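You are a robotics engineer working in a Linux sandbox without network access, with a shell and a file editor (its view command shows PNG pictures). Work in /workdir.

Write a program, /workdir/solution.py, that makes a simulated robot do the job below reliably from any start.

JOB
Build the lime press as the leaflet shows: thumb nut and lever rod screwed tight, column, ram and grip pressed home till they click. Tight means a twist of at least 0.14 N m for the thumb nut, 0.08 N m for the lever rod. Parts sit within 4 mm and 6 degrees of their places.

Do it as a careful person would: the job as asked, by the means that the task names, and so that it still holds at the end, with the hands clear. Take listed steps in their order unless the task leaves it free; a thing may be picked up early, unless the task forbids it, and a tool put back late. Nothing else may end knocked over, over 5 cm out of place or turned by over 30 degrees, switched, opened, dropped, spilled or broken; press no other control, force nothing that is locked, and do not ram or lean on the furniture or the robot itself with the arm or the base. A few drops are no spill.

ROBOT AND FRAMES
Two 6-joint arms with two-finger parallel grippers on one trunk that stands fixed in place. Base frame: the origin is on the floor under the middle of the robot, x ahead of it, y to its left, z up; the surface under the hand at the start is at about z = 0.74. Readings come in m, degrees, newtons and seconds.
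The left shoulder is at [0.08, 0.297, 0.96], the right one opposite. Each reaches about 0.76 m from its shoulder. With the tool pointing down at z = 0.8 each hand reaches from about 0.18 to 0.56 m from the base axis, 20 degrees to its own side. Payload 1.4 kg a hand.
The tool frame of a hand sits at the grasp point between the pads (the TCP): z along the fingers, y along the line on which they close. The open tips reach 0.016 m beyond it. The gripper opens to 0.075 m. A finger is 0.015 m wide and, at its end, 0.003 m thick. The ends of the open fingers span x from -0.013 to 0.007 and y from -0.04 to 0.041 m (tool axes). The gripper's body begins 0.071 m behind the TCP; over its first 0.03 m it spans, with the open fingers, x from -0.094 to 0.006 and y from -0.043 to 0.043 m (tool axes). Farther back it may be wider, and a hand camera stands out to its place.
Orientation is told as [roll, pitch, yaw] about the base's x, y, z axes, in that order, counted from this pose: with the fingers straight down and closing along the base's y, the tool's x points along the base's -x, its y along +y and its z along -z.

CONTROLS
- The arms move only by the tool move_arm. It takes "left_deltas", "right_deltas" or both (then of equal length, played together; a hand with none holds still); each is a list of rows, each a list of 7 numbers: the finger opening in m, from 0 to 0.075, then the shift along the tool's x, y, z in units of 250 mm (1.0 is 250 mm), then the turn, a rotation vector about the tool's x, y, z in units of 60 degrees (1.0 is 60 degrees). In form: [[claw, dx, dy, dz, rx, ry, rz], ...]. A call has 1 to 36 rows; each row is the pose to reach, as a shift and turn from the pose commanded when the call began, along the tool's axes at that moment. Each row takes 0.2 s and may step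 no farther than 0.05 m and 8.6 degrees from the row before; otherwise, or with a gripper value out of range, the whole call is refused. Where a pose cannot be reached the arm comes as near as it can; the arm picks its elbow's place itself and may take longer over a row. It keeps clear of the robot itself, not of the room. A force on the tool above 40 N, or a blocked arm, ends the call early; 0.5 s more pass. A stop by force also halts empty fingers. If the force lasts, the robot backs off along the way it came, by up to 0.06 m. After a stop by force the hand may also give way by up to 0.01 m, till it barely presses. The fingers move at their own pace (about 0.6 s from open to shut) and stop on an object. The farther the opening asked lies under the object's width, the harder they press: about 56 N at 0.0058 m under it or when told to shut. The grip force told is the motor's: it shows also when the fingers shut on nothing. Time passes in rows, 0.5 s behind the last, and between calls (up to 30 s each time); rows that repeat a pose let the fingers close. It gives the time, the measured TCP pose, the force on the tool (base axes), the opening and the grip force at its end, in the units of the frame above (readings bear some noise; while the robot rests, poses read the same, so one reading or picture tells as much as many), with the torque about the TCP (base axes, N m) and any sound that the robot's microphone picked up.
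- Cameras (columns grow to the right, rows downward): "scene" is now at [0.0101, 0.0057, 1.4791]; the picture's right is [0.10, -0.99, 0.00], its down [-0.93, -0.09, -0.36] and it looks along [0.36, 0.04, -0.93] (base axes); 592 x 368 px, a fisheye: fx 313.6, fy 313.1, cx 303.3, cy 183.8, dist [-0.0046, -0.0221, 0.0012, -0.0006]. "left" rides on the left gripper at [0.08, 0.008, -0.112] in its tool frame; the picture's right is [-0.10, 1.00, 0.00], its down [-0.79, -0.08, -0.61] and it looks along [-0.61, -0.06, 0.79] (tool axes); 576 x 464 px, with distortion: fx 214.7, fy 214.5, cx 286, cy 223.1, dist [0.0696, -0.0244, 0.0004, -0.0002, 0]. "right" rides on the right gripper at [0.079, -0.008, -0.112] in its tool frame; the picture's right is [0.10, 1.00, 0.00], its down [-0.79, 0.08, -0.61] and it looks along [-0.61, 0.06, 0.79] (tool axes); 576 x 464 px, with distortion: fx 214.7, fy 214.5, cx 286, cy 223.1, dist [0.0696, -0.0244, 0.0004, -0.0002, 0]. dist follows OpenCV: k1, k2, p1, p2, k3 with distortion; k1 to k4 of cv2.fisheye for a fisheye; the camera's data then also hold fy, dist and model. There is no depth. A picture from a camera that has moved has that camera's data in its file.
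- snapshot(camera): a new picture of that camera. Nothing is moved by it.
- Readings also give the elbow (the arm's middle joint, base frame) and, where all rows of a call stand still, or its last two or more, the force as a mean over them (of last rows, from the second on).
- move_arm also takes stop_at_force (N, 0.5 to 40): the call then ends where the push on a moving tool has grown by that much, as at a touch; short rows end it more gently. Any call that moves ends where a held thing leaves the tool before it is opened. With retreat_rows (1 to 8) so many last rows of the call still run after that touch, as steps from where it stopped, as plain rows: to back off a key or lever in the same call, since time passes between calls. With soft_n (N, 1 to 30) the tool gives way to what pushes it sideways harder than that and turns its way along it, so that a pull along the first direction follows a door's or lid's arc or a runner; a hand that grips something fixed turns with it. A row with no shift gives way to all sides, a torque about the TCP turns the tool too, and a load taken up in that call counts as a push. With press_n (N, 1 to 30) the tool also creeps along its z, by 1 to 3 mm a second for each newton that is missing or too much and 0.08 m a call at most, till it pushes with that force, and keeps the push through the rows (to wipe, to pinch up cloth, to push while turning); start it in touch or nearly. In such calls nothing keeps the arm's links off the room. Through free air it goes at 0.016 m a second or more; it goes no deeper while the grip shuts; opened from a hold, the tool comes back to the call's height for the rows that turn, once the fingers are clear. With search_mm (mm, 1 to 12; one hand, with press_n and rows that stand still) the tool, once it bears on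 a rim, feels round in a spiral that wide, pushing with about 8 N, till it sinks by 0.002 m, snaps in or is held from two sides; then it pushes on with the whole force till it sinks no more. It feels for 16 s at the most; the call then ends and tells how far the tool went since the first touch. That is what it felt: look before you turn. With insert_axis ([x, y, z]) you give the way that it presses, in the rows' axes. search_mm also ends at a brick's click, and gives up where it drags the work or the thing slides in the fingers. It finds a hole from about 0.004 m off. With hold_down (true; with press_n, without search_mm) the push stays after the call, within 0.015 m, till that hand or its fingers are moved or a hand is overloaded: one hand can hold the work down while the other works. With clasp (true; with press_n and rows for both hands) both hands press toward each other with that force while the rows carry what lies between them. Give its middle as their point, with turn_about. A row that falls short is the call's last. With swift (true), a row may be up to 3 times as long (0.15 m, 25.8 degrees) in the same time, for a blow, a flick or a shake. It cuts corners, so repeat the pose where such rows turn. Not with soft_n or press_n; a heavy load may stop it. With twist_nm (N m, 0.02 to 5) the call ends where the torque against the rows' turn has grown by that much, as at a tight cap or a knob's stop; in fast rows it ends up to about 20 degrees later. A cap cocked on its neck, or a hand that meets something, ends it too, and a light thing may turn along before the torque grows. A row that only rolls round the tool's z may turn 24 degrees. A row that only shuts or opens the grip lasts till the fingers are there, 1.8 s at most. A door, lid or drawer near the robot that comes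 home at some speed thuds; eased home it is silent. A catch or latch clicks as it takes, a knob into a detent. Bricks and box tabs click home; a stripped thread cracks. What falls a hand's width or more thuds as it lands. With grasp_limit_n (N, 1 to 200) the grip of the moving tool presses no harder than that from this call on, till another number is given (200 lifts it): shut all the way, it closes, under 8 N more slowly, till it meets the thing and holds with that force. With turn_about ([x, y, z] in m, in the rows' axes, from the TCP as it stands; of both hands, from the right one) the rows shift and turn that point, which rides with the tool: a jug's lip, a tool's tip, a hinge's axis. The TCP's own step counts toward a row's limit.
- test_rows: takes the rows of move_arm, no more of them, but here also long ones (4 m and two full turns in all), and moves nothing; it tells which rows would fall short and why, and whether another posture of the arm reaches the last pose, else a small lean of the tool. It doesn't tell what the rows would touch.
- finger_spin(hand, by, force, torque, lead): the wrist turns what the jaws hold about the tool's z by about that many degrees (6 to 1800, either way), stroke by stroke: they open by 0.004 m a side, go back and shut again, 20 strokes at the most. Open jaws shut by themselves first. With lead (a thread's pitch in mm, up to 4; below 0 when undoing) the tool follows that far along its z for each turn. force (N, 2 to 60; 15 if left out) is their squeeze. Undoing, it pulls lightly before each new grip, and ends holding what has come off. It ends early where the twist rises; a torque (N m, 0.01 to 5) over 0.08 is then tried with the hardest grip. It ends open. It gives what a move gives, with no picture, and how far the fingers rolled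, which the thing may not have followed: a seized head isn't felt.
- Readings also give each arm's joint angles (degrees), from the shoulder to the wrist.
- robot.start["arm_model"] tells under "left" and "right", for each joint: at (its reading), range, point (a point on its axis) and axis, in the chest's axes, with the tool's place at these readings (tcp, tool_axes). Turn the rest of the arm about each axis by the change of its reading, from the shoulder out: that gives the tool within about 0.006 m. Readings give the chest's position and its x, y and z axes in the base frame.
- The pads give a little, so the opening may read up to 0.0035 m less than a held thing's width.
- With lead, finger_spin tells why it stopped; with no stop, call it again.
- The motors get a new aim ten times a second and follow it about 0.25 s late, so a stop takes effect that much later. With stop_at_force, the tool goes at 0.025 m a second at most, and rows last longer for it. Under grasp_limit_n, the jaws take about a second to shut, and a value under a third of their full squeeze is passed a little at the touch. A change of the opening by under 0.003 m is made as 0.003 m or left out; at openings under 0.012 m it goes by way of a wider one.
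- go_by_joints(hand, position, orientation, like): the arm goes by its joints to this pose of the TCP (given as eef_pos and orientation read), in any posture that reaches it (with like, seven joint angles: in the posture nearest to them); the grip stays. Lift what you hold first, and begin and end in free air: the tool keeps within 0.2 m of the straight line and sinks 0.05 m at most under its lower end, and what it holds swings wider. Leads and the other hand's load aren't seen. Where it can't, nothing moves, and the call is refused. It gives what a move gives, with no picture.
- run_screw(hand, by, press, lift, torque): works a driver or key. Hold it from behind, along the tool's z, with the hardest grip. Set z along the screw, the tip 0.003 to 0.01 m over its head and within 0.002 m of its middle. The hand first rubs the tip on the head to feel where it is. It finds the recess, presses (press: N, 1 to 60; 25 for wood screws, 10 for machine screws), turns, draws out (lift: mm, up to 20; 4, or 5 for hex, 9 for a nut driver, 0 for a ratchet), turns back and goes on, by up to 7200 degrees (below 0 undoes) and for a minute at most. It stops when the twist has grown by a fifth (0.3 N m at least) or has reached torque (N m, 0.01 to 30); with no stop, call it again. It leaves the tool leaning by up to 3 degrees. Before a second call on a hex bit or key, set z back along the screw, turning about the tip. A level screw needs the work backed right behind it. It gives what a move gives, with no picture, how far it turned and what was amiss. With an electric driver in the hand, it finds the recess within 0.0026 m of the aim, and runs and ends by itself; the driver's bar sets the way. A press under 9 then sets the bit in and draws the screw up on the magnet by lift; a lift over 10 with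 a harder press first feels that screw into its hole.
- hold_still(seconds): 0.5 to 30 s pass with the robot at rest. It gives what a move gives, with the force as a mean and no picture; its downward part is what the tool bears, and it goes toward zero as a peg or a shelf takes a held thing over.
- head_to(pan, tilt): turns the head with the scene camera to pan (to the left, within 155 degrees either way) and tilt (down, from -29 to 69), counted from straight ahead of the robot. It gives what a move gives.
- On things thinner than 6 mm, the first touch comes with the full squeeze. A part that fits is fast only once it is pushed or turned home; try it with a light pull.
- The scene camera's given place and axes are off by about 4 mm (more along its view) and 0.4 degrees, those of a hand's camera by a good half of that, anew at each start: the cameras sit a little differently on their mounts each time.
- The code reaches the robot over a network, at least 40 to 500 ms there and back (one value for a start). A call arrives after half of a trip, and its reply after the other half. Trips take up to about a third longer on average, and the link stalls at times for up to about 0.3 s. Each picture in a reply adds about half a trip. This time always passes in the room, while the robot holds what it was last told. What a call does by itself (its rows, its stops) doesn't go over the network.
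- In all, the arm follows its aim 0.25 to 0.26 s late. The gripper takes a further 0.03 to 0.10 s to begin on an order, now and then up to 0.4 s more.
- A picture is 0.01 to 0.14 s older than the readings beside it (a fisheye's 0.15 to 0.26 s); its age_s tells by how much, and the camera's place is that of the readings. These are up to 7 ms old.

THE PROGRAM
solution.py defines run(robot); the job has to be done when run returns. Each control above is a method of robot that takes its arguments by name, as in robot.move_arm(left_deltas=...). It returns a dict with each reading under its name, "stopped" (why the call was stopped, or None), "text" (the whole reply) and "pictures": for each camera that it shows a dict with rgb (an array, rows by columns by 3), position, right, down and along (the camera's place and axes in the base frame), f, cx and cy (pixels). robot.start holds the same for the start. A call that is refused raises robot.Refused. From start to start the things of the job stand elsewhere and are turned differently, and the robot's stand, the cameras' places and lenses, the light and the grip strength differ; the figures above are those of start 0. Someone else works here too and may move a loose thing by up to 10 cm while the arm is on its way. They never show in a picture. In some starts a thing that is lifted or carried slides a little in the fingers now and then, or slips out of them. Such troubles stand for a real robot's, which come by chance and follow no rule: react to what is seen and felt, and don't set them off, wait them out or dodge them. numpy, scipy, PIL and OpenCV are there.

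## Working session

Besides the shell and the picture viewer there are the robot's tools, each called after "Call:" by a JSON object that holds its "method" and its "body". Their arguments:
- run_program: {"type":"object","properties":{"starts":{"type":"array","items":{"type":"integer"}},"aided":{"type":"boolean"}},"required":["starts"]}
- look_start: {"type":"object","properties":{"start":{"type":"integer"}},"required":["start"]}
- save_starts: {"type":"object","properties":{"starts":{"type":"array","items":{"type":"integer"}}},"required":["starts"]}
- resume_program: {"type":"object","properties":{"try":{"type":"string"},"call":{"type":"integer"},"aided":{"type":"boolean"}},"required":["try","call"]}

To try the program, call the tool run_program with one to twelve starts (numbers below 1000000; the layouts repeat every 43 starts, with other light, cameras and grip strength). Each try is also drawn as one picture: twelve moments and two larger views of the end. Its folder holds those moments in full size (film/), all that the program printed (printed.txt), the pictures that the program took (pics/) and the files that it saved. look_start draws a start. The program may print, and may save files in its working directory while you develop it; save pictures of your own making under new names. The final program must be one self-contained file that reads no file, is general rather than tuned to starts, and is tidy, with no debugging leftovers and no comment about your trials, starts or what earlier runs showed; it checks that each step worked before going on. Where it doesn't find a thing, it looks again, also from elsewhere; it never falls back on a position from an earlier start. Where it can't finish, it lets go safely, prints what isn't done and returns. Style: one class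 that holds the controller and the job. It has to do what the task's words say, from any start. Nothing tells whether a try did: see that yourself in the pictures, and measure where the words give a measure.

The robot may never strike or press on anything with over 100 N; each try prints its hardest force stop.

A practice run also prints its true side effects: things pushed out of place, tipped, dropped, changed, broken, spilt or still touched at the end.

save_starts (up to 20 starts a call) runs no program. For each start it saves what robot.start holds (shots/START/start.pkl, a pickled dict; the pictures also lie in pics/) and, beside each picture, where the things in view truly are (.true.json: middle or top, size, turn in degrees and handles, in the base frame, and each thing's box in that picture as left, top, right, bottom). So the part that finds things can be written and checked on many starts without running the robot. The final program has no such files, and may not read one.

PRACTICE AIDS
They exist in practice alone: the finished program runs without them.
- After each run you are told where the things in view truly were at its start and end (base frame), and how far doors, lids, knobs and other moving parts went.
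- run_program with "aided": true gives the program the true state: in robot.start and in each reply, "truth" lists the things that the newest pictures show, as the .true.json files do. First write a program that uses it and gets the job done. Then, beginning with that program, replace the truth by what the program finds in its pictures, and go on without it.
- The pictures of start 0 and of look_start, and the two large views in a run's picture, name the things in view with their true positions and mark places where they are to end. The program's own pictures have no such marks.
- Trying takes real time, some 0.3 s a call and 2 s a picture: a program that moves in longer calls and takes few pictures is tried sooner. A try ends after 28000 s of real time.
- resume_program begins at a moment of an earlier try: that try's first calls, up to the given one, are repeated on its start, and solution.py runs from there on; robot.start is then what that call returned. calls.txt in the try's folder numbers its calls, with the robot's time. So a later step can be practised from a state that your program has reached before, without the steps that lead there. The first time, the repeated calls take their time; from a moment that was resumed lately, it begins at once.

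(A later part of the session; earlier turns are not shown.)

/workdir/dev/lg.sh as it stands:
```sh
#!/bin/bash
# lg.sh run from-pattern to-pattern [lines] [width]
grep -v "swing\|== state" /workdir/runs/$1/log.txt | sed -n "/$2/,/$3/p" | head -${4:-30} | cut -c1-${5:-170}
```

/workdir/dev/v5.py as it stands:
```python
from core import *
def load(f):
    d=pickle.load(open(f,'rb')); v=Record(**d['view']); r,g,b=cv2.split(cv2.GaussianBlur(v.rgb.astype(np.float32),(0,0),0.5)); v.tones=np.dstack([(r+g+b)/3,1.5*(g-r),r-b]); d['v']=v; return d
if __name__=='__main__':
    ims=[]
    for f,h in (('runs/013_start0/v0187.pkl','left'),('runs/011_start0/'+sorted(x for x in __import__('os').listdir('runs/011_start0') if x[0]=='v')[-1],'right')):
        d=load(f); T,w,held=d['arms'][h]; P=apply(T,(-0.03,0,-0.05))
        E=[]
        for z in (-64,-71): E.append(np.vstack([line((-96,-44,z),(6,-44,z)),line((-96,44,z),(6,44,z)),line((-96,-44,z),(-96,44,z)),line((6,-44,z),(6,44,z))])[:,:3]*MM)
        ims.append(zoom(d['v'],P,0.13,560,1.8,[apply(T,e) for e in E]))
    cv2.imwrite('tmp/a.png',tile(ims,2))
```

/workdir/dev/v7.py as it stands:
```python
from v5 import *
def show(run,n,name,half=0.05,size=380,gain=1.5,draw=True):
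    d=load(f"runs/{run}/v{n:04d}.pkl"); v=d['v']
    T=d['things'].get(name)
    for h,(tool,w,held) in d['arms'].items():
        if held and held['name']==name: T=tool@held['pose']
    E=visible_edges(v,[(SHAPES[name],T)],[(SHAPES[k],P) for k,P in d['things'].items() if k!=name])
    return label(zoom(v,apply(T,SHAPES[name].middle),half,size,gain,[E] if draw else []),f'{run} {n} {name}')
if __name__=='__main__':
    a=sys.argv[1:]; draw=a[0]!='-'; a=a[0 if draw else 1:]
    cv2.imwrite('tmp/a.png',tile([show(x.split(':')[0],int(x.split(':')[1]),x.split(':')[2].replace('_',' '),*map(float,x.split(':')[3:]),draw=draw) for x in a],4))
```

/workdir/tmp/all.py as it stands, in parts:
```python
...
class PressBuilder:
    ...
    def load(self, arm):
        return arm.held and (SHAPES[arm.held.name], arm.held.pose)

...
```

Call:
{"method": "run_program", "body": {"starts": [7,54,44,86,91,92,96,98,99,101,102,93], "aided": true}}

```text
start 7: the program ran to its end; ended at 1924 s after 888 calls; force stops 0; side effects: none; picture: runs/031_start7/film.png
truly, at the start (base frame, m): juice cup middle [0.338, 0.085, 0.767], turned -39.0 degrees; ring arm middle [0.508, 0.291, 0.757], turned 1.0 degrees; funnel middle [0.542, -0.162, 0.784], turned -98.0 degrees; strainer cone middle [0.599, 0.32, 0.752], turned -156.0 degrees; pressing dome middle [0.717, -0.228, 0.76], turned 36.0 degrees; spacer sleeve middle [0.316, 0.435, 0.759], turned -144.0 degrees; gear head middle [0.356, 0.306, 0.756], turned -113.0 degrees; square column middle [0.551, -0.096, 0.853], turned -98.0 degrees; thumb nut middle [0.433, 0.214, 0.749], turned -164.0 degrees; ram middle [0.534, -0.215, 0.797], turned -98.0 degrees; lever rod middle [0.529, -0.255, 0.803], turned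 -98.0 degrees; lever grip middle [0.356, -0.139, 0.752], turned 163.0 degrees; press base middle [0.495, 0.08, 0.764], turned -90.0 degrees; parts holder middle [0.541, -0.168, 0.767], turned -98.0 degrees
truly, at the end (base frame, m): juice cup middle [0.469, 0.08, 0.787], turned -69.0 degrees; ring arm middle [0.499, 0.079, 0.856], turned -89.0 degrees; funnel middle [0.471, 0.079, 0.841], turned -164.0 degrees; strainer cone middle [0.471, 0.079, 0.867], turned 132.0 degrees; pressing dome middle [0.471, 0.079, 0.878], turned -10.0 degrees; spacer sleeve middle [0.545, 0.08, 0.893], turned 91.0 degrees; gear head middle [0.509, 0.069, 0.927], turned -89.0 degrees; square column middle [0.545, 0.08, 0.859], turned -89.0 degrees; thumb nut middle [0.545, 0.08, 0.953], turned -70.0 degrees; ram middle [0.47, 0.079, 0.929], turned -149.0 degrees; lever rod middle [0.504, 0.052, 0.972], turned -34.0 degrees; lever grip middle [0.503, 0.051, 1.006], turned -138.0 degrees
built 12

start 54: the program ran to its end; ended at 1525 s after 715 calls; force stops 0; side effects: none; picture: runs/031_start54/film.png
truly, at the start (base frame, m): juice cup middle [0.448, 0.171, 0.767], turned 78.0 degrees; ring arm middle [0.49, 0.267, 0.757], turned 78.0 degrees; funnel middle [0.465, -0.226, 0.784], turned -90.0 degrees; strainer cone middle [0.296, 0.275, 0.752], turned 82.0 degrees; pressing dome middle [0.613, -0.282, 0.76], turned 24.0 degrees; spacer sleeve middle [0.382, -0.131, 0.759], turned 166.0 degrees; gear head middle [0.38, 0.372, 0.756], turned 101.0 degrees; square column middle [0.465, -0.16, 0.853], turned -90.0 degrees; thumb nut middle [0.231, -0.093, 0.749], turned -150.0 degrees; ram middle [0.465, -0.28, 0.797], turned -90.0 degrees;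 lever rod middle [0.465, -0.32, 0.803], turned -90.0 degrees; lever grip middle [0.518, -0.075, 0.752], turned 179.0 degrees; parts holder middle [0.465, -0.232, 0.767], turned -90.0 degrees; crank middle [0.449, 0.618, 0.762], turned -82.0 degrees; press base middle [0.395, 0.03, 0.764], turned -90.0 degrees; steel comb middle [0.549, 0.603, 0.781], turned -90.0 degrees
truly, at the end (base frame, m): juice cup middle [0.369, 0.031, 0.787], turned 33.0 degrees; ring arm middle [0.399, 0.03, 0.856], turned -90.0 degrees; funnel middle [0.371, 0.03, 0.841], turned -30.0 degrees; strainer cone middle [0.37, 0.031, 0.867], turned 9.0 degrees; pressing dome middle [0.371, 0.03, 0.878], turned 52.0 degrees; gear head middle [0.409, 0.019, 0.927], turned -90.0 degrees; thumb nut middle [0.445, 0.03, 0.953], turned -64.0 degrees; ram middle [0.37, 0.03, 0.929], turned -15.0 degrees; lever rod middle [0.404, 0.003, 0.972], turned -30.0 degrees; lever grip middle [0.403, 0.003, 1.007], turned 65.0 degrees; crank middle [0.449, 0.618, 0.762], turned -82.0 degrees; bearing block middle [0.45, 0.725, 0.752], turned -84.0 degrees; bearing block middle [0.45, 0.78, 0.752], turned -96.0 degrees; steel comb middle [0.549, 0.603, 0.781], turned -90.0 degrees
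built 12

start 44: the program ran to its end; ended at 1344 s after 638 calls; force stops 0; side effects: none; picture: runs/031_start44/film.png
truly, at the start (base frame, m): juice cup middle [0.234, 0.205, 0.767], turned 20.0 degrees; ring arm middle [0.493, 0.327, 0.757], turned 16.0 degrees; funnel middle [0.412, -0.144, 0.784], turned -109.0 degrees; strainer cone middle [0.266, 0.351, 0.752], turned -40.0 degrees; pressing dome middle [0.295, -0.154, 0.76], turned -21.0 degrees; spacer sleeve middle [0.278, 0.434, 0.759], turned 136.0 degrees; gear head middle [0.374, 0.406, 0.756], turned -19.0 degrees; square column middle [0.433, -0.082, 0.853], turned -109.0 degrees; thumb nut middle [0.53, -0.039, 0.749], turned -128.0 degrees; ram middle [0.395, -0.196, 0.797], turned -109.0 degrees; lever rod middle [0.382, -0.234, 0.803], turned -109.0 degrees; lever grip middle [0.22, -0.035, 0.752], turned 33.0 degrees; parts holder middle [0.41, -0.15, 0.767], turned -109.0 degrees; press base middle [0.395, 0.13, 0.764], turned -90.0 degrees; crank middle [0.449, 0.718, 0.762], turned -82.0 degrees; steel comb middle [0.549, 0.703, 0.781], turned -90.0 degrees
truly, at the end (base frame, m): juice cup middle [0.369, 0.13, 0.787], turned -71.0 degrees; ring arm middle [0.399, 0.13, 0.856], turned -90.0 degrees; funnel middle [0.37, 0.129, 0.841], turned -25.0 degrees; strainer cone middle [0.37, 0.129, 0.867], turned -146.0 degrees; pressing dome middle [0.371, 0.13, 0.878], turned 11.0 degrees; gear head middle [0.409, 0.119, 0.927], turned -90.0 degrees; thumb nut middle [0.445, 0.13, 0.953], turned -126.0 degrees; ram middle [0.37, 0.13, 0.929], turned -27.0 degrees; lever rod middle [0.404, 0.103, 0.973], turned -75.0 degrees; lever grip middle [0.403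, 0.103, 1.007], turned 20.0 degrees; crank middle [0.449, 0.718, 0.762], turned -82.0 degrees
Trouble: the left arm fell short: stopped in row 23 (left hand): the held thing left the tool; the commanded pose is now the measured one
built 12

start 86: the program ran to its end; ended at 875 s after 315 calls; force stops 0; side effects: none; picture: runs/031_start86/film.png
truly, at the start (base frame, m): juice cup middle [0.267, 0.058, 0.767], turned -174.0 degrees; ring arm middle [0.465, 0.171, 0.757], turned 47.0 degrees; funnel middle [0.46, -0.33, 0.784], turned -94.0 degrees; strainer cone middle [0.299, 0.305, 0.752], turned 76.0 degrees; pressing dome middle [0.222, -0.294, 0.76], turned 103.0 degrees; spacer sleeve middle [0.22, 0.182, 0.759], turned 22.0 degrees; gear head middle [0.452, 0.318, 0.756], turned -138.0 degrees; square column middle [0.464, -0.264, 0.853], turned -94.0 degrees; thumb nut middle [0.434, -0.184, 0.749], turned -33.0 degrees; ram middle [0.456, -0.383, 0.797], turned -94.0 degrees; lever rod middle [0.454, -0.423, 0.803], turned -94.0 degrees; lever grip middle [0.305, -0.304, 0.752], turned -88.0 degrees; parts holder middle [0.459, -0.336, 0.767], turned -94.0 degrees; press base middle [0.395, -0.07, 0.764], turned -90.0 degrees; crank middle [0.449, 0.518, 0.762], turned -82.0 degrees; leaflet middle [0.681, 0.079, 0.873], turned -86.0 degrees
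truly, at the end (base frame, m): juice cup middle [0.369, -0.07, 0.787], turned 51.0 degrees; ring arm middle [0.399, -0.07, 0.856], turned -90.0 degrees; funnel middle [0.37, -0.069, 0.841], turned -151.0 degrees; strainer cone middle [0.369, -0.069, 0.87], turned 1.0 degrees; pressing dome middle [0.225, -0.282, 0.758], turned -16.0 degrees; spacer sleeve middle [0.22, 0.182, 0.759], turned 22.0 degrees; gear head middle [0.452, 0.318, 0.756], turned -138.0 degrees; square column middle [0.445, -0.07, 0.859], turned -90.0 degrees; thumb nut middle [0.434, -0.184, 0.749], turned -33.0 degrees; ram middle [0.456, -0.383, 0.797], turned -94.0 degrees; lever rod middle [0.454, -0.423, 0.803], turned -94.0 degrees; lever grip middle [0.305, -0.304, 0.752], turned -88.0 degrees; crank middle [0.449, 0.518, 0.762], turned -82.0 degrees; bearing block middle [0.45, 0.625, 0.752], turned -84.0 degrees; bearing block middle [0.45, 0.68, 0.752], turned -96.0 degrees; steel comb middle [0.549, 0.503, 0.781], turned -90.0 degrees
Trouble: the ring arm is not where it was
Trouble: the right arm fell short: stopped in row 7 (right hand): the held thing left the tool; the commanded pose is now the measured one
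Trouble: the right arm fell short: stopped in row 1 (right hand): the held thing left the tool; the commanded pose is now the measured one
Trouble: the dome is not where it was
Trouble: neither hand can bring the dome to its place
Trouble: neither hand can bring the dome to its place
Trouble: neither hand can bring the dome to its place
Trouble: neither hand can bring the dome to its place
Giving up, because neither hand can bring the dome to its place. Not fitted: dome, sleeve, gear head, nut, ram, rod, grip
built 5

start 91: the program ran to its end; ended at 1607 s after 830 calls; force stops 0; side effects: none; picture: runs/031_start91/film.png
truly, at the start (base frame, m): juice cup middle [0.365, 0.2, 0.767], turned 155.0 degrees; ring arm middle [0.497, 0.173, 0.757], turned 99.0 degrees; funnel middle [0.415, -0.234, 0.784], turned -73.0 degrees; strainer cone middle [0.265, 0.254, 0.752], turned 76.0 degrees; pressing dome middle [0.55, -0.318, 0.76], turned 85.0 degrees; spacer sleeve middle [0.264, -0.066, 0.759], turned -79.0 degrees; gear head middle [0.393, 0.364, 0.756], turned -175.0 degrees; square column middle [0.396, -0.171, 0.853], turned -73.0 degrees; thumb nut middle [0.286, 0.152, 0.749], turned -18.0 degrees; ram middle [0.431, -0.286, 0.797], turned -73.0 degrees; lever rod middle [0.442, -0.324, 0.803], turned -73.0 degrees; lever grip middle [0.548, -0.171, 0.752], turned 33.0 degrees; parts holder middle [0.417, -0.24, 0.767], turned -73.0 degrees; press base middle [0.445, -0.02, 0.764], turned -90.0 degrees; crank middle [0.499, 0.568, 0.762], turned -82.0 degrees
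truly, at the end (base frame, m): juice cup middle [0.42, -0.02, 0.787], turned 65.0 degrees; ring arm middle [0.449, -0.02, 0.856], turned -90.0 degrees; funnel middle [0.421, -0.02, 0.841], turned 23.0 degrees; strainer cone middle [0.421, -0.02, 0.867], turned 152.0 degrees; pressing dome middle [0.421, -0.02, 0.878], turned -138.0 degrees; spacer sleeve middle [0.495, -0.02, 0.893], turned -180.0 degrees; gear head middle [0.459, -0.031, 0.927], turned -90.0 degrees; thumb nut middle [0.495, -0.02, 0.953], turned -145.0 degrees; ram middle [0.42, -0.02, 0.929], turned 29.0 degrees; lever rod middle [0.454, -0.047, 0.972], turned -30.0 degrees; lever grip middle [0.453, -0.047, 1.006], turned 151.0 degrees; crank middle [0.499, 0.568, 0.762], turned -82.0 degrees; bearing block middle [0.5, 0.675, 0.752], turned -84.0 degrees
built 12

start 92: the program ran to its end; ended at 1705 s after 721 calls; force stops 0; side effects: none; picture: runs/031_start92/film.png
truly, at the start (base frame, m): juice cup middle [0.214, 0.119, 0.767], turned 52.0 degrees; ring arm middle [0.522, 0.335, 0.757], turned 178.0 degrees; funnel middle [0.485, -0.08, 0.784], turned -87.0 degrees; strainer cone middle [0.243, 0.284, 0.752], turned -125.0 degrees; pressing dome middle [0.262, -0.048, 0.76], turned 64.0 degrees; spacer sleeve middle [0.336, 0.243, 0.759], turned 32.0 degrees; gear head middle [0.385, 0.425, 0.756], turned 1.0 degrees; square column middle [0.482, -0.014, 0.853], turned -87.0 degrees; thumb nut middle [0.523, 0.06, 0.749], turned -11.0 degrees; ram middle [0.488, -0.134, 0.797], turned -87.0 degrees; lever rod middle [0.49, -0.174, 0.803], turned -87.0 degrees; lever grip middle [0.392, -0.025, 0.752], turned 137.0 degrees; press base middle [0.395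, 0.13, 0.764], turned -90.0 degrees; parts holder middle [0.485, -0.086, 0.767], turned -87.0 degrees
truly, at the end (base frame, m): juice cup middle [0.369, 0.13, 0.787], turned -111.0 degrees; ring arm middle [0.399, 0.131, 0.856], turned -91.0 degrees; funnel middle [0.37, 0.131, 0.841], turned -165.0 degrees; strainer cone middle [0.37, 0.131, 0.867], turned -17.0 degrees; pressing dome middle [0.371, 0.132, 0.878], turned 153.0 degrees; gear head middle [0.409, 0.12, 0.927], turned -91.0 degrees; square column middle [0.445, 0.13, 0.859], turned 179.0 degrees; thumb nut middle [0.445, 0.13, 0.953], turned -40.0 degrees; ram middle [0.369, 0.132, 0.929], turned -14.0 degrees; lever rod middle [0.403, 0.104, 0.973], turned -76.0 degrees; lever grip middle [0.402, 0.104, 1.007], turned -166.0 degrees; crank middle [0.449, 0.718, 0.762], turned -82.0 degrees
built 12

start 96: the program ran to its end; ended at 1649 s after 748 calls; force stops 0; side effects: none; picture: runs/031_start96/film.png
truly, at the start (base frame, m): juice cup middle [0.237, 0.116, 0.767], turned -71.0 degrees; ring arm middle [0.424, 0.119, 0.757], turned -84.0 degrees; funnel middle [0.49, -0.22, 0.784], turned -78.0 degrees; strainer cone middle [0.283, 0.259, 0.752], turned -21.0 degrees; pressing dome middle [0.377, -0.191, 0.76], turned -134.0 degrees; spacer sleeve middle [0.276, 0.19, 0.759], turned 69.0 degrees; gear head middle [0.423, 0.311, 0.756], turned 139.0 degrees; square column middle [0.476, -0.156, 0.853], turned -78.0 degrees; thumb nut middle [0.25, -0.068, 0.749], turned 104.0 degrees; ram middle [0.502, -0.273, 0.797], turned -78.0 degrees; lever rod middle [0.51, -0.312, 0.803], turned -78.0 degrees; lever grip middle [0.252, -0.327, 0.752], turned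 -23.0 degrees; press base middle [0.395, -0.02, 0.764], turned -90.0 degrees; parts holder middle [0.492, -0.226, 0.767], turned -78.0 degrees; crank middle [0.449, 0.568, 0.762], turned -82.0 degrees; leaflet middle [0.69, 0.041, 0.873], turned -91.0 degrees
truly, at the end (base frame, m): juice cup middle [0.37, -0.019, 0.787], turned 93.0 degrees; ring arm middle [0.399, -0.02, 0.856], turned -91.0 degrees; strainer cone middle [0.37, -0.019, 0.867], turned 69.0 degrees; pressing dome middle [0.371, -0.019, 0.878], turned -120.0 degrees; gear head middle [0.409, -0.031, 0.927], turned -91.0 degrees; square column middle [0.445, -0.02, 0.859], turned -91.0 degrees; thumb nut middle [0.445, -0.02, 0.953], turned 20.0 degrees; ram middle [0.37, -0.019, 0.929], turned 0.0 degrees; lever rod middle [0.403, -0.046, 0.973], turned -47.0 degrees; lever grip middle [0.402, -0.047, 1.007], turned 164.0 degrees; crank middle [0.449, 0.568, 0.762], turned -82.0 degrees; bearing block middle [0.45, 0.675, 0.752], turned -84.0 degrees; bearing block middle [0.45, 0.73, 0.752], turned -96.0 degrees; steel comb middle [0.549, 0.553, 0.781], turned -90.0 degrees; steel comb middle [0.549, 0.667, 0.781], turned -90.0 degrees
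Trouble: the gear head is not where it was
built 12

start 98: the program ran to its end; ended at 1900 s after 857 calls; force stops 0; side effects: none; picture: runs/031_start98/film.png
truly, at the start (base frame, m): juice cup middle [0.227, 0.141, 0.767], turned -70.0 degrees; ring arm middle [0.606, 0.369, 0.757], turned 80.0 degrees; funnel middle [0.457, -0.151, 0.784], turned -88.0 degrees; strainer cone middle [0.264, 0.351, 0.752], turned 83.0 degrees; pressing dome middle [0.351, -0.209, 0.76], turned 128.0 degrees; spacer sleeve middle [0.468, 0.296, 0.759], turned 96.0 degrees; gear head middle [0.34, 0.483, 0.756], turned -178.0 degrees; square column middle [0.456, -0.085, 0.853], turned -88.0 degrees; thumb nut middle [0.536, 0.143, 0.749], turned -96.0 degrees; ram middle [0.459, -0.205, 0.797], turned -88.0 degrees; lever rod middle [0.46, -0.245, 0.803], turned -88.0 degrees; lever grip middle [0.358, -0.038, 0.752], turned -101.0 degrees; parts holder middle [0.458, -0.157, 0.767], turned -88.0 degrees; press base middle [0.395, 0.13, 0.764], turned -90.0 degrees
truly, at the end (base frame, m): juice cup middle [0.369, 0.13, 0.787], turned 150.0 degrees; ring arm middle [0.399, 0.13, 0.856], turned -90.0 degrees; funnel middle [0.371, 0.13, 0.841], turned -149.0 degrees; strainer cone middle [0.371, 0.13, 0.867], turned 159.0 degrees; pressing dome middle [0.371, 0.13, 0.878], turned -126.0 degrees; gear head middle [0.409, 0.119, 0.927], turned -90.0 degrees; square column middle [0.445, 0.13, 0.859], turned -90.0 degrees; thumb nut middle [0.445, 0.13, 0.953], turned -7.0 degrees; ram middle [0.37, 0.13, 0.929], turned 1.0 degrees; lever rod middle [0.404, 0.103, 0.972], turned -15.0 degrees; lever grip middle [0.403, 0.103, 1.006], turned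 -155.0 degrees; crank middle [0.449, 0.718, 0.762], turned -82.0 degrees
Trouble: the cup does not find its way in
Trouble: the cup does not find its way in
built 12

start 99: the program ran to its end; ended at 693 s after 326 calls; force stops 0; side effects: none; picture: runs/031_start99/film.png
truly, at the start (base frame, m): juice cup middle [0.447, 0.161, 0.767], turned 158.0 degrees; ring arm middle [0.469, 0.295, 0.757], turned 8.0 degrees; funnel middle [0.457, -0.277, 0.784], turned -89.0 degrees; strainer cone middle [0.219, 0.205, 0.752], turned 53.0 degrees; pressing dome middle [0.612, -0.348, 0.76], turned 115.0 degrees; spacer sleeve middle [0.298, 0.163, 0.759], turned 43.0 degrees; gear head middle [0.221, 0.059, 0.756], turned -78.0 degrees; square column middle [0.456, -0.211, 0.853], turned -89.0 degrees; thumb nut middle [0.299, -0.177, 0.749], turned 127.0 degrees; ram middle [0.459, -0.331, 0.797], turned -89.0 degrees; lever rod middle [0.46, -0.371, 0.803], turned -89.0 degrees; lever grip middle [0.605, -0.229, 0.752], turned -105.0 degrees; press base middle [0.395, -0.02, 0.764], turned -90.0 degrees; parts holder middle [0.458, -0.283, 0.767], turned -89.0 degrees
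truly, at the end (base frame, m): 
Trouble: the right arm fell short: stopped in row 6 (right hand): the held thing left the tool; the commanded pose is now the measured one
Trouble: the funnel does not show in the hand as it should
Trouble: the funnel does not show in the hand as it should
Trouble: the funnel does not show in the hand as it should
Trouble: the funnel does not show in the hand as it should
Trouble: the funnel does not show in the hand as it should
Trouble: the funnel does not show in the hand as it should
Giving up, because the fingers do not get round the funnel. Not fitted: funnel, strainer, dome, sleeve, gear head, nut, ram, rod, grip
built 3

start 101: the program ran to its end; ended at 1439 s after 684 calls; force stops 0; side effects: none; picture: runs/031_start101/film.png
truly, at the start (base frame, m): juice cup middle [0.352, -0.185, 0.767], turned 168.0 degrees; ring arm middle [0.337, 0.207, 0.757], turned -58.0 degrees; funnel middle [0.54, -0.227, 0.784], turned -94.0 degrees; strainer cone middle [0.339, 0.339, 0.752], turned 177.0 degrees; pressing dome middle [0.67, -0.255, 0.76], turned 5.0 degrees; spacer sleeve middle [0.329, 0.099, 0.759], turned -134.0 degrees; gear head middle [0.47, 0.293, 0.756], turned 5.0 degrees; square column middle [0.545, -0.161, 0.853], turned -94.0 degrees; thumb nut middle [0.342, -0.076, 0.749], turned -10.0 degrees; ram middle [0.536, -0.281, 0.797], turned -94.0 degrees; lever rod middle [0.534, -0.321, 0.803], turned -94.0 degrees; lever grip middle [0.414, -0.401, 0.752], turned 13.0 degrees; press base middle [0.495, -0.02, 0.764], turned -90.0 degrees; parts holder middle [0.54, -0.233, 0.767], turned -94.0 degrees; leaflet middle [0.744, 0.049, 0.873], turned -84.0 degrees
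truly, at the end (base frame, m): juice cup middle [0.47, -0.021, 0.787], turned -117.0 degrees; ring arm middle [0.499, -0.02, 0.856], turned -90.0 degrees; funnel middle [0.471, -0.02, 0.841], turned 179.0 degrees; strainer cone middle [0.471, -0.02, 0.867], turned 70.0 degrees; pressing dome middle [0.471, -0.019, 0.878], turned -58.0 degrees; gear head middle [0.509, -0.03, 0.927], turned -90.0 degrees; square column middle [0.545, -0.02, 0.859], turned -90.0 degrees; thumb nut middle [0.545, -0.02, 0.953], turned 21.0 degrees; ram middle [0.47, -0.019, 0.929], turned -15.0 degrees; lever rod middle [0.503, -0.047, 0.972], turned -45.0 degrees; lever grip middle [0.502, -0.048, 1.006], turned -173.0 degrees; crank middle [0.549, 0.568, 0.762], turned -82.0 degrees
built 12

start 102: the program ran to its end; ended at 1781 s after 841 calls; force stops 0; side effects: none; picture: runs/031_start102/film.png
truly, at the start (base frame, m): juice cup middle [0.22, -0.124, 0.767], turned -19.0 degrees; ring arm middle [0.485, 0.151, 0.757], turned -112.0 degrees; funnel middle [0.427, -0.238, 0.784], turned -78.0 degrees; strainer cone middle [0.23, 0.307, 0.752], turned 21.0 degrees; pressing dome middle [0.587, -0.271, 0.76], turned -168.0 degrees; spacer sleeve middle [0.367, 0.219, 0.759], turned 52.0 degrees; gear head middle [0.266, 0.103, 0.756], turned 107.0 degrees; square column middle [0.413, -0.174, 0.853], turned -78.0 degrees; thumb nut middle [0.225, 0.028, 0.749], turned -164.0 degrees; ram middle [0.439, -0.291, 0.797], turned -78.0 degrees; lever rod middle [0.447, -0.33, 0.803], turned -78.0 degrees; lever grip middle [0.31, -0.198, 0.752], turned 79.0 degrees; press base middle [0.395, -0.02, 0.764], turned -90.0 degrees; parts holder middle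 [0.428, -0.244, 0.767], turned -78.0 degrees; leaflet middle [0.719, 0.011, 0.873], turned -79.0 degrees
truly, at the end (base frame, m): juice cup middle [0.37, -0.019, 0.787], turned 176.0 degrees; ring arm middle [0.399, -0.02, 0.856], turned -90.0 degrees; funnel middle [0.371, -0.02, 0.841], turned -150.0 degrees; strainer cone middle [0.371, -0.019, 0.867], turned -84.0 degrees; pressing dome middle [0.371, -0.019, 0.878], turned -154.0 degrees; gear head middle [0.409, -0.031, 0.927], turned -90.0 degrees; square column middle [0.445, -0.02, 0.859], turned -90.0 degrees; thumb nut middle [0.445, -0.02, 0.953], turned 82.0 degrees; ram middle [0.37, -0.019, 0.929], turned 29.0 degrees; lever rod middle [0.404, -0.047, 0.973], turned 0.0 degrees; lever grip middle [0.403, -0.047, 1.007], turned -166.0 degrees; crank middle [0.449, 0.568, 0.762], turned -82.0 degrees; bearing block middle [0.45, 0.675, 0.752], turned -84.0 degrees; bearing block middle [0.45, 0.73, 0.752], turned -96.0 degrees
Trouble: the sleeve is not where it was
built 12

start 93: the program ran to its end; ended at 1771 s after 789 calls; force stops 0; side effects: none; picture: runs/031_start93/film.png
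truly, at the start (base frame, m): juice cup middle [0.338, 0.085, 0.767], turned -39.0 degrees; ring arm middle [0.508, 0.291, 0.757], turned 1.0 degrees; funnel middle [0.542, -0.161, 0.784], turned -98.0 degrees; strainer cone middle [0.599, 0.32, 0.752], turned -156.0 degrees; pressing dome middle [0.717, -0.228, 0.76], turned 36.0 degrees; spacer sleeve middle [0.316, 0.435, 0.759], turned -144.0 degrees; gear head middle [0.356, 0.306, 0.756], turned -113.0 degrees; square column middle [0.551, -0.096, 0.853], turned -98.0 degrees; thumb nut middle [0.432, 0.214, 0.749], turned -164.0 degrees; ram middle [0.534, -0.215, 0.797], turned -98.0 degrees; lever rod middle [0.529, -0.255, 0.803], turned -98.0 degrees; lever grip middle [0.356, -0.139, 0.752], turned 163.0 degrees; press base middle [0.495, 0.08, 0.764], turned -90.0 degrees; parts holder middle [0.541, -0.167, 0.767], turned -98.0 degrees
truly, at the end (base frame, m): juice cup middle [0.469, 0.08, 0.787], turned 38.0 degrees; ring arm middle [0.499, 0.08, 0.856], turned -90.0 degrees; funnel middle [0.471, 0.08, 0.841], turned -150.0 degrees; strainer cone middle [0.47, 0.08, 0.867], turned -124.0 degrees; pressing dome middle [0.471, 0.08, 0.878], turned 96.0 degrees; spacer sleeve middle [0.545, 0.08, 0.893], turned 90.0 degrees; gear head middle [0.509, 0.069, 0.927], turned -90.0 degrees; thumb nut middle [0.545, 0.08, 0.953], turned -88.0 degrees; ram middle [0.47, 0.08, 0.929], turned -135.0 degrees; lever rod middle [0.504, 0.053, 0.973], turned 1.0 degrees; lever grip middle [0.503, 0.052, 1.007], turned 170.0 degrees
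Trouble: the cup is not where it was
built 12
```

```bash
cd /workdir; cp -r src bak/src_031; dev/lg.sh 031_start86 "--- strainer" "END" 50 200; echo; dev/lg.sh 031_start99 "--- funnel" "END" 60 200
```

```text
--- strainer  left (0, 25, 0) score 5.0 stop None cpu 0.4 t 456.1
   part 191 strainer error [-0.2 3.4 0.5] -> [-0.8 2.8 -1.5] P0/0 st45/153
   load 200  est [0.2 -4.0 34.9 -0.6 -4.2 -0.2] true [-2.0 -3.0 37.2] yaw 91 tilt 2 ba56/280 ba56/483 st44/140 st33/142 fu64/113 fu61/119 worth 0.38
   load 203  est [0.1 -0.7 15.1 0.3 1.6 0.0] true [-2.0 0.0 17.2] yaw 91 tilt 1 ba60/302 ba55/496 st50/138 st36/143 fu58/99 fu63/118 worth 0.44
   probe 207 [-0.5 -0.2 3.1 -0.0 -1.9 -0.1] F [-1.5, 2.3, 0.5] w 0.0571
   load 209 touch est [-0.4 -0.4 2.9 -0.7 -4.3 0.0] true [-3.0 1.0 6.2] yaw 91 tilt 3 ba61/303 ba56/496 st50/115 st38/100 fu64/92 fu58/105 worth 0.45
   stir 210 [-1.7 2.5 2.0 0.7 -0.8 -0.3] F [1.6, -4.7, 1.8] w 0.0571
   load 212 touch est [-1.7 2.6 2.1 0.4 -1.3 -0.3] true [-4.0 4.0 5.2] yaw 91 tilt 1 ba59/309 ba56/496 st46/127 st41/98 fu65/77 fu57/92 worth 0.44
   lowered 215 [-1.9 2.5 0.8 0.5 -1.2 -0.2] F [-2.8, 1.7, 5.4] w 0.0571
   seated strainer True [1.5 1.5 -1.5 2.0 -2.0 -0.0] true [-1.0 1.0 2.2] yaw 91 tilt 13 P57/391 st44/139 P56/364 st46/108 P56/383 st46/135 P55/365 st33/106
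--- dome  right (0, -22, 0) score 3.7 stop None cpu 0.4 t 523.5
   part 222 dome error [0.1 -0.5 -0.0] -> [-0.3 -0.8 0.2] P58/75 do63/80
   >> 228 ['stopped in row 7 (right hand): the held thing left the tool; the commanded pose is now the measured one']
!!! trouble 229 the right arm fell short: stopped in row 7 (right hand): the held thing left the tool; the commanded pose is now the measured one
   search dome 231 [4.7 -8.8 2.2]
   found [-1.5 -4.4 2.0] tilt 0 true tilt 119 dome~0.27 dome~0.21 dome~0.28 dome~0.31 dome~0.31 dome~0.26 dome~0.19 dome~0.30 dome~0.28 dome~0.10
--- dome  right (0, -22, 0) score 3.5 stop None cpu 0.4 t 675.2
   part 261 dome error [-1.5 -4.4 2.0] -> [-2.0 -1.1 1.5] P61/331 do27/100
   >> 273 ['stopped in row 1 (right hand): the held thing left the tool; the commanded pose is now the measured one']
!!! trouble 274 the right arm fell short: stopped in row 1 (right hand): the held thing left the tool; the commanded pose is now the measured one
--- dome  right (0, -22, 0) score 3.4 stop None cpu 0.4 t 699.5
   part 278 dome error [-10.0 -5.1 1.5] -> [-10.0 -5.1 1.5] P52/408 do26/100
!!! trouble 278 the dome is not where it was
   search dome 278 [-10.0 -5.1 1.5]
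   found [-2.5 0.2 0.6] tilt 122 true tilt 118 dome~0.27 dome~0.19 dome~0.15 dome~0.27 dome~0.19 dome~0.28 dome~0.27 dome~0.43 dome~0.25 dome~0.45
!!! trouble 286 neither hand can bring the dome to its place
   search dome 286 [-2.5 0.2 0.6]
   found [-2.0 0.0 0.6] tilt 122 true tilt 118 dome~0.16 dome~0.26 dome~0.16 dome~0.23 dome~0.25 dome~0.25 dome~0.45 dome~0.40 dome~0.45 dome~0.22
!!! trouble 293 neither hand can bring the dome to its place
   search dome 293 [-2.0 0.0 0.6]
   found [-2.0 0.2 0.6] tilt 122 true tilt 118 dome~0.30 dome~0.34 dome~0.27 dome~0.29 dome~0.28 dome~0.26 dome~0.27 dome~0.45 dome~0.43 dome~0.45
!!! trouble 300 neither hand can bring the dome to its place
   search dome 300 [-2.0 0.2 0.6]
   found [-2.0 0.1 0.6] tilt 122 true tilt 118 dome~0.32 dome~0.36 dome~0.30 dome~0.29 dome~0.28 dome~0.28 dome~0.28 dome~0.43 dome~0.24 dome~0.43
!!! trouble 307 neither hand can bring the dome to its place
   search dome 307 [-2.0 0.1 0.6]
   found [-2.5 0.5 0.6] tilt 122 true tilt 118 dome~0.18 dome~0.21 dome~0.29 dome~0.28 dome~0.43 dome~0.46 dome~0.25 dome~0.22 dome~0.22 dome~0.25
END 867.0 {'column': '[0.0 0.0 -0.0] yaw 0 tilt 0', 'cup': '[-1.0 0.0 0.0] yaw 141 tilt 0', 'ring arm': '[0.0 0.0 -1.0] yaw 0 tilt 1', 'funnel': '[0.0 1.0 0.0] yaw -61 tilt 1', 'strainer': '[-1.0 1.0 

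--- funnel  right (0, 25, 0) score 4.6 stop None cpu 0.4 t 332.4
   part 152 funnel error [0.6 0.1 -0.4] -> [0.5 -0.6 0.0] P0/0 ho53/287 fu48/166
   >> 160 ['stopped in row 6 (right hand): the held thing left the tool; the commanded pose is now the measured one']
!!! trouble 161 the right arm fell short: stopped in row 6 (right hand): the held thing left the tool; the commanded pose is now the measured one
   search funnel 163 [-3.5 -1.6 -1.0]
   found [1.1 -3.8 -25.0] tilt 0 true tilt 6 funnel~0.33 funnel~0.36 funnel~0.27 funnel~0.51 funnel~0.52 funnel~0.22 funnel~0.27 funnel~0.30 funnel~0.21 funnel~0.28
--- funnel  right (0, 25, 0) score 4.1 stop None cpu 0.4 t 406.2
   part 178 funnel error [1.1 -3.8 -25.0] -> [2.4 0.3 -25.8] P60/360 fu32/78
   HOLD 184 1 funnel same [0.0 0.0 0.0 0.0 -0.0 0.0] error [-2.1 -0.8 -26.3] 7 ba42/308 fu24/135 worth 0.25
   HOLD 190 2 funnel same [-0.0 0.0 -0.0 -0.0 0.0 -0.0] error [2.2 1.2 -26.0] 7 ba53/450 ba59/369 fu23/146 fu11/166 ri61/219 ri56/384 worth 0.18
   load 190  est [2.6 1.2 55.0 0.2 -1.0 -0.6] true [0.0 0.0 81.0] yaw 256 tilt 7 ba53/450 ba59/369 fu23/146 fu11/166 ri61/219 ri56/384 worth 0.18
   HOLD 193 2 funnel same [-0.0 -0.0 -0.0 -0.0 0.0 0.0] error [2.2 1.0 -26.0] 7 ba56/453 ba61/350 fu21/145 fu25/152 ri60/219 ri54/394 worth 0.23
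   load 193  est [2.6 1.1 55.0 0.3 -1.0 -0.6] true [0.0 0.0 81.0] yaw 256 tilt 7 ba56/453 ba61/350 fu21/145 fu25/152 ri60/219 ri54/394 worth 0.23
   HOLD 196 2 funnel same [0.0 -0.0 0.0 0.0 0.0 0.0] error [2.3 0.9 -26.0] 7 ba56/450 ba62/370 fu23/154 fu8/172 ri60/219 ri52/383 worth 0.16
   load 196  est [2.6 1.0 55.0 0.3 -1.0 -0.6] true [0.0 0.0 81.0] yaw 256 tilt 7 ba56/450 ba62/370 fu23/154 fu8/172 ri60/219 ri52/383 worth 0.16
!!! trouble 196 the funnel does not show in the hand as it should
   HOLD 201 2 funnel same [-1.1 -0.0 0.3 0.2 -0.4 -0.1] error [3.2 0.2 -25.7] 7 ba54/456 ba63/349 fu25/145 fu30/145 ri64/203 ri54/394 worth 0.28
   load 201  est [0.7 0.1 52.3 -0.3 -1.2 -0.1] true [-3.0 0.0 78.0] yaw 257 tilt 7 ba54/456 ba63/349 fu25/145 fu30/145 ri64/203 ri54/394 worth 0.28
   HOLD 204 2 funnel same [0.0 -0.0 0.0 -0.0 -0.0 0.0] error [3.3 0.1 -25.8] 7 ba54/458 ba61/369 fu23/146 fu10/174 ri62/205 ri55/383 worth 0.17
   load 204  est [0.7 0.0 52.2 -0.3 -1.2 -0.1] true [-3.0 0.0 78.0] yaw 257 tilt 7 ba54/458 ba61/369 fu23/146 fu10/174 ri62/205 ri55/383 worth 0.17
   HOLD 207 2 funnel same [-0.0 0.0 0.0 0.0 0.0 -0.0] error [3.3 0.1 -25.8] 7 ba55/458 ba62/352 fu23/146 fu26/149 ri66/206 ri60/394 worth 0.25
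   load 207  est [0.7 -0.0 52.2 -0.3 -1.1 -0.1] true [-3.0 0.0 78.0] yaw 257 tilt 7 ba55/458 ba62/352 fu23/146 fu26/149 ri66/206 ri60/394 worth 0.25
!!! trouble 207 the funnel does not show in the hand as it should
   put down 222 funnel
--- funnel  right (0, 25, 0) score 4.1 stop None cpu 0.4 t 504.7
   part 225 funnel error [-0.6 -0.7 -26.8] -> [1.6 -0.0 -26.4] P69/370 fu33/110
   HOLD 233 1 funnel same [-0.7 0.6 -0.4 0.2 -2.6 -0.1] error [-0.9 3.7 -26.0] 11 ba59/279 fu30/128 worth 0.31
   HOLD 237 2 funnel same [0.1 1.0 -0.2 0.2 -0.9 -0.1] error [3.1 3.1 -26.6] 11 ba51/473 ba57/287 fu28/138 fu8/164 ri53/252 ri54/393 worth 0.19
   load 237  est [3.8 2.3 54.4 0.6 -2.0 -0.3] true [0.0 -1.0 81.0] yaw -59 tilt 11 ba51/473 ba57/287 fu28/138 fu8/164 ri53/252 ri54/393 worth 0.19
   HOLD 240 2 funnel same [-0.0 0.1 0.3 0.2 0.1 -0.1] error [3.3 3.1 -27.0] 11 ba52/473 ba63/348 fu28/140 fu26/198 ri57/247 ri55/394 worth 0.27
   load 240  est [3.9 2.2 54.0 0.3 -1.9 -0.3] true [0.0 -1.0 81.0] yaw -59 tilt 11 ba52/473 ba63/348 fu28/140 fu26/198 ri57/247 ri55/394 worth 0.27
   HOLD 243 2 funnel same [-0.1 0.0 0.0 0.1 -0.2 -0.1] error [3.5 3.1 -27.0] 11 ba52/475 ba59/288 fu30/139 fu11/169 ri57/246 ri58/392 worth 0.21
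   load 243  est [4.2 2.2 54.0 0.2 -2.0 -0.3] true [0.0 -1.0 81.0] yaw -59 tilt 11 ba52/475 ba59/288 fu30/139 fu11/169 ri57/246 ri58/392 worth 0.21
!!! trouble 243 the funnel does not show in the hand as it should
   HOLD 248 2 funnel same [0.2 0.1 -0.6 0.1 -0.4 -0.1] error [3.0 2.5 -26.5] 11 ba53/483 ba62/348 fu29/138 fu28/199 ri57/239 ri60/395 worth 0.28
   load 248  est [1.6 1.6 53.5 0.3 -1.8 0.7] true [-2.0 -1.0 80.0] yaw -58 tilt 11 ba53/483 ba62/348 fu29/138 fu28/199 ri57/239 ri60/395 worth 0.28
   HOLD 251 2 funnel same [-0.1 -0.1 -0.3 0.1 -0.5 -0.1] error [3.4 2.4 -26.1] 11 ba53/482 ba57/295 fu28/135 fu9/163 ri55/236 ri58/392 worth 0.19
   load 251  est [2.2 1.5 54.0 0.3 -2.3 0.7] true [-2.0 -1.0 80.0] yaw -58 tilt 11 ba53/482 ba57/295 fu28/135 fu9/163 ri55/236 ri58/392 worth 0.19
   HOLD 254 2 funnel same [-0.1 0.0 0.2 -0.0 -0.6 -0.0] error [3.9 2.6 -26.3] 11 ba54/482 ba64/349 fu28/138 fu27/196 ri60/239 ri60/395 worth 0.28
   load 254  est [3.0 1.7 53.7 0.4 -2.9 0.7] true [-2.0 -1.0 80.0] yaw -58 tilt 11 ba54/482 ba64/349 fu28/138 fu27/196 ri60/239 ri60/395 worth 0.28
!!! trouble 254 the funnel does not show in the hand as it should
   put down 268 funnel
--- funnel  right (0, 25, 0) score 3.7 stop None cpu 0.5 t 589.4
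   part 271 funnel error [1.6 -0.0 -26.4] -> [1.4 11.9 -24.6] P60/386 fu43/92
--- funnel  right (0, 25, 0) score 3.8 stop None cpu 0.4 t 598.0
   part 273 funnel error [1.4 11.9 -24.6] -> [-0.0 9.9 -26.1] P72/371 fu38/75
   HOLD 283 1 funnel same [-0.0 -0.0 -0.0 -0.0 -0.0 -0.0] error [0.8 9.9 -26.9] 10 ba60/293 fu24/146 worth 0.25
   HOLD 287 2 funnel same [0.0 0.0 0.0 -0.0 0.0 0.0] error [-2.4 9.9 -26.8] 12 ba51/319 ba62/348 fu24/145 fu27/153 ri51/337 ri57/393 worth 0.26
   load 287  est [-1.0 -2.1 53.2 -0.1 -1.3 0.6] true [1.0 -12.0 80.0] yaw 17 tilt 12 ba51/319 ba62/348 fu24/145 fu27/153 ri51/337 ri57/393 worth 0.26
   HOLD 290 2 funnel same [0.0 0.0 0.0 0.0 -0.0 0.0] error [-2.5 9.8 -26.8] 12 ba50/320 ba60/372 fu24/144 fu15/168 ri51/337 ri57/391 worth 0.20
   load 290  est [-1.0 -2.2 53.2 -0.2 -1.3 0.6] true [1.0 -12.0 80.0] yaw 17 tilt 12 ba50/320 ba60/372 fu24/144 fu15/168 ri51/337 ri57/391 worth 0.20
   HOLD 293 2 funnel same [0.0 0.0 0.0 0.0 0.0 0.0] error [-2.5 9.8 -26.7] 12 ba51/319 ba62/350 fu24/150 fu25/155 ri52/338 ri59/394 worth 0.25
   load 293  est [-1.1 -2.3 53.3 -0.2 -1.3 0.5] true [1.0 -12.0 80.0] yaw 17 tilt 12 ba51/319 ba62/350 fu24/150 fu25/155 ri52/338 ri59/394 worth 0.25
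!!! trouble 293 the funnel does not show in the hand as it should
   HOLD 298 2 funnel same [0.0 0.0 -0.0 0.0 0.0 -0.0] error [-1.9 10.4 -27.4] 11 ba49/316 ba64/371 fu25/145 fu14/165 ri49/336 ri56/391 worth 0.20
   load 298  est [-1.5 -0.7 51.6 -0.4 -1.2 0.3] true [0.0 -11.0 79.0] yaw 17 tilt 11 ba49/316 ba64/371 fu25/145 fu14/165 ri49/336 ri56/391 worth 0.20
   HOLD 301 2 funnel same [3.1 1.1 1.3 -0.1 -0.8 -0.0] error [-3.1 8.4 -29.6] 11 ba50/317 ba62/351 fu27/144 fu23/159 ri52/326 ri59/391 worth 0.25
   load 301  est [-2.7 -2.4 49.4 0.4 -1.2 0.3] true [0.0 -11.0 79.0] yaw 17 tilt 11 ba50/317 ba62/351 fu27/144 fu23/159 ri52/326 ri59/391 worth 0.25
   HOLD 304 2 funnel same [0.2 0.1 -0.0 0.1 0.1 -0.0] error [-3.1 8.2 -29.5] 11 ba51/318 ba61/370 fu27/146 fu11/170 ri50/325 ri57/391 worth 0.19
   load 304  est [-2.6 -2.7 49.5 0.3 -1.3 0.2] true [0.0 -11.0 79.0] yaw 17 tilt 11 ba51/318 ba61/370 fu27/146 fu11/170 ri50/325 ri57/391 worth 0.19
```

```bash
cd /workdir; export OMP_NUM_THREADS=1 OPENBLAS_NUM_THREADS=1; ls runs/031_start99/v01[5-8]*; python3 - <<'E'
import pickle,glob
for f in sorted(glob.glob('runs/031_start99/v01[5-8]*')):
    d=pickle.load(open(f,'rb')); t=d['truth'].get('funnel'); print(f[-8:-4],d['side'],t and (t['centre'],t['tilt']), d['things'].get('funnel',[[0]*4]*4)[0][3], d['things'].get('funnel',[[0]*4]*4)[1][3])
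E
python3 dev/v7.py 031_start99:178:funnel:0.08 031_start86:212:strainer 031_start86:218:strainer 031_start86:219:strainer 2>&1 | tail -1; ls runs/031_start86/v02[0-2]*
```

```text
runs/031_start99/v0152.pkl
runs/031_start99/v0165.pkl
runs/031_start99/v0168.pkl
runs/031_start99/v0173.pkl
runs/031_start99/v0178.pkl
runs/031_start99/v0184.pkl
runs/031_start99/v0189.pkl
0152 right ([0.457, -0.277, 0.784], 0) 0.4667521142318066 -0.27810346551208115
0165 scene ([0.461, -0.276, 0.785], 6) 0.46676780209574725 -0.27886751755952105
0168 left ([0.461, -0.276, 0.785], 6) 0.46676780209574725 -0.27886751755952105
0173 right ([0.461, -0.276, 0.785], 6) 0.46676780209574725 -0.27886751755952105
0178 right ([0.461, -0.276, 0.785], 6) 0.47129724666732814 -0.28099201634763216
0184 right ([0.464, -0.275, 0.839], 7) 0 0
0189 right ([0.37, -0.02, 0.922], 7) 0 0
runs/031_start86/v0200.pkl
runs/031_start86/v0202.pkl
runs/031_start86/v0203.pkl
runs/031_start86/v0208.pkl
runs/031_start86/v0209.pkl
runs/031_start86/v0211.pkl
runs/031_start86/v0212.pkl
runs/031_start86/v0218.pkl
runs/031_start86/v0219.pkl
runs/031_start86/v0222.pkl
```

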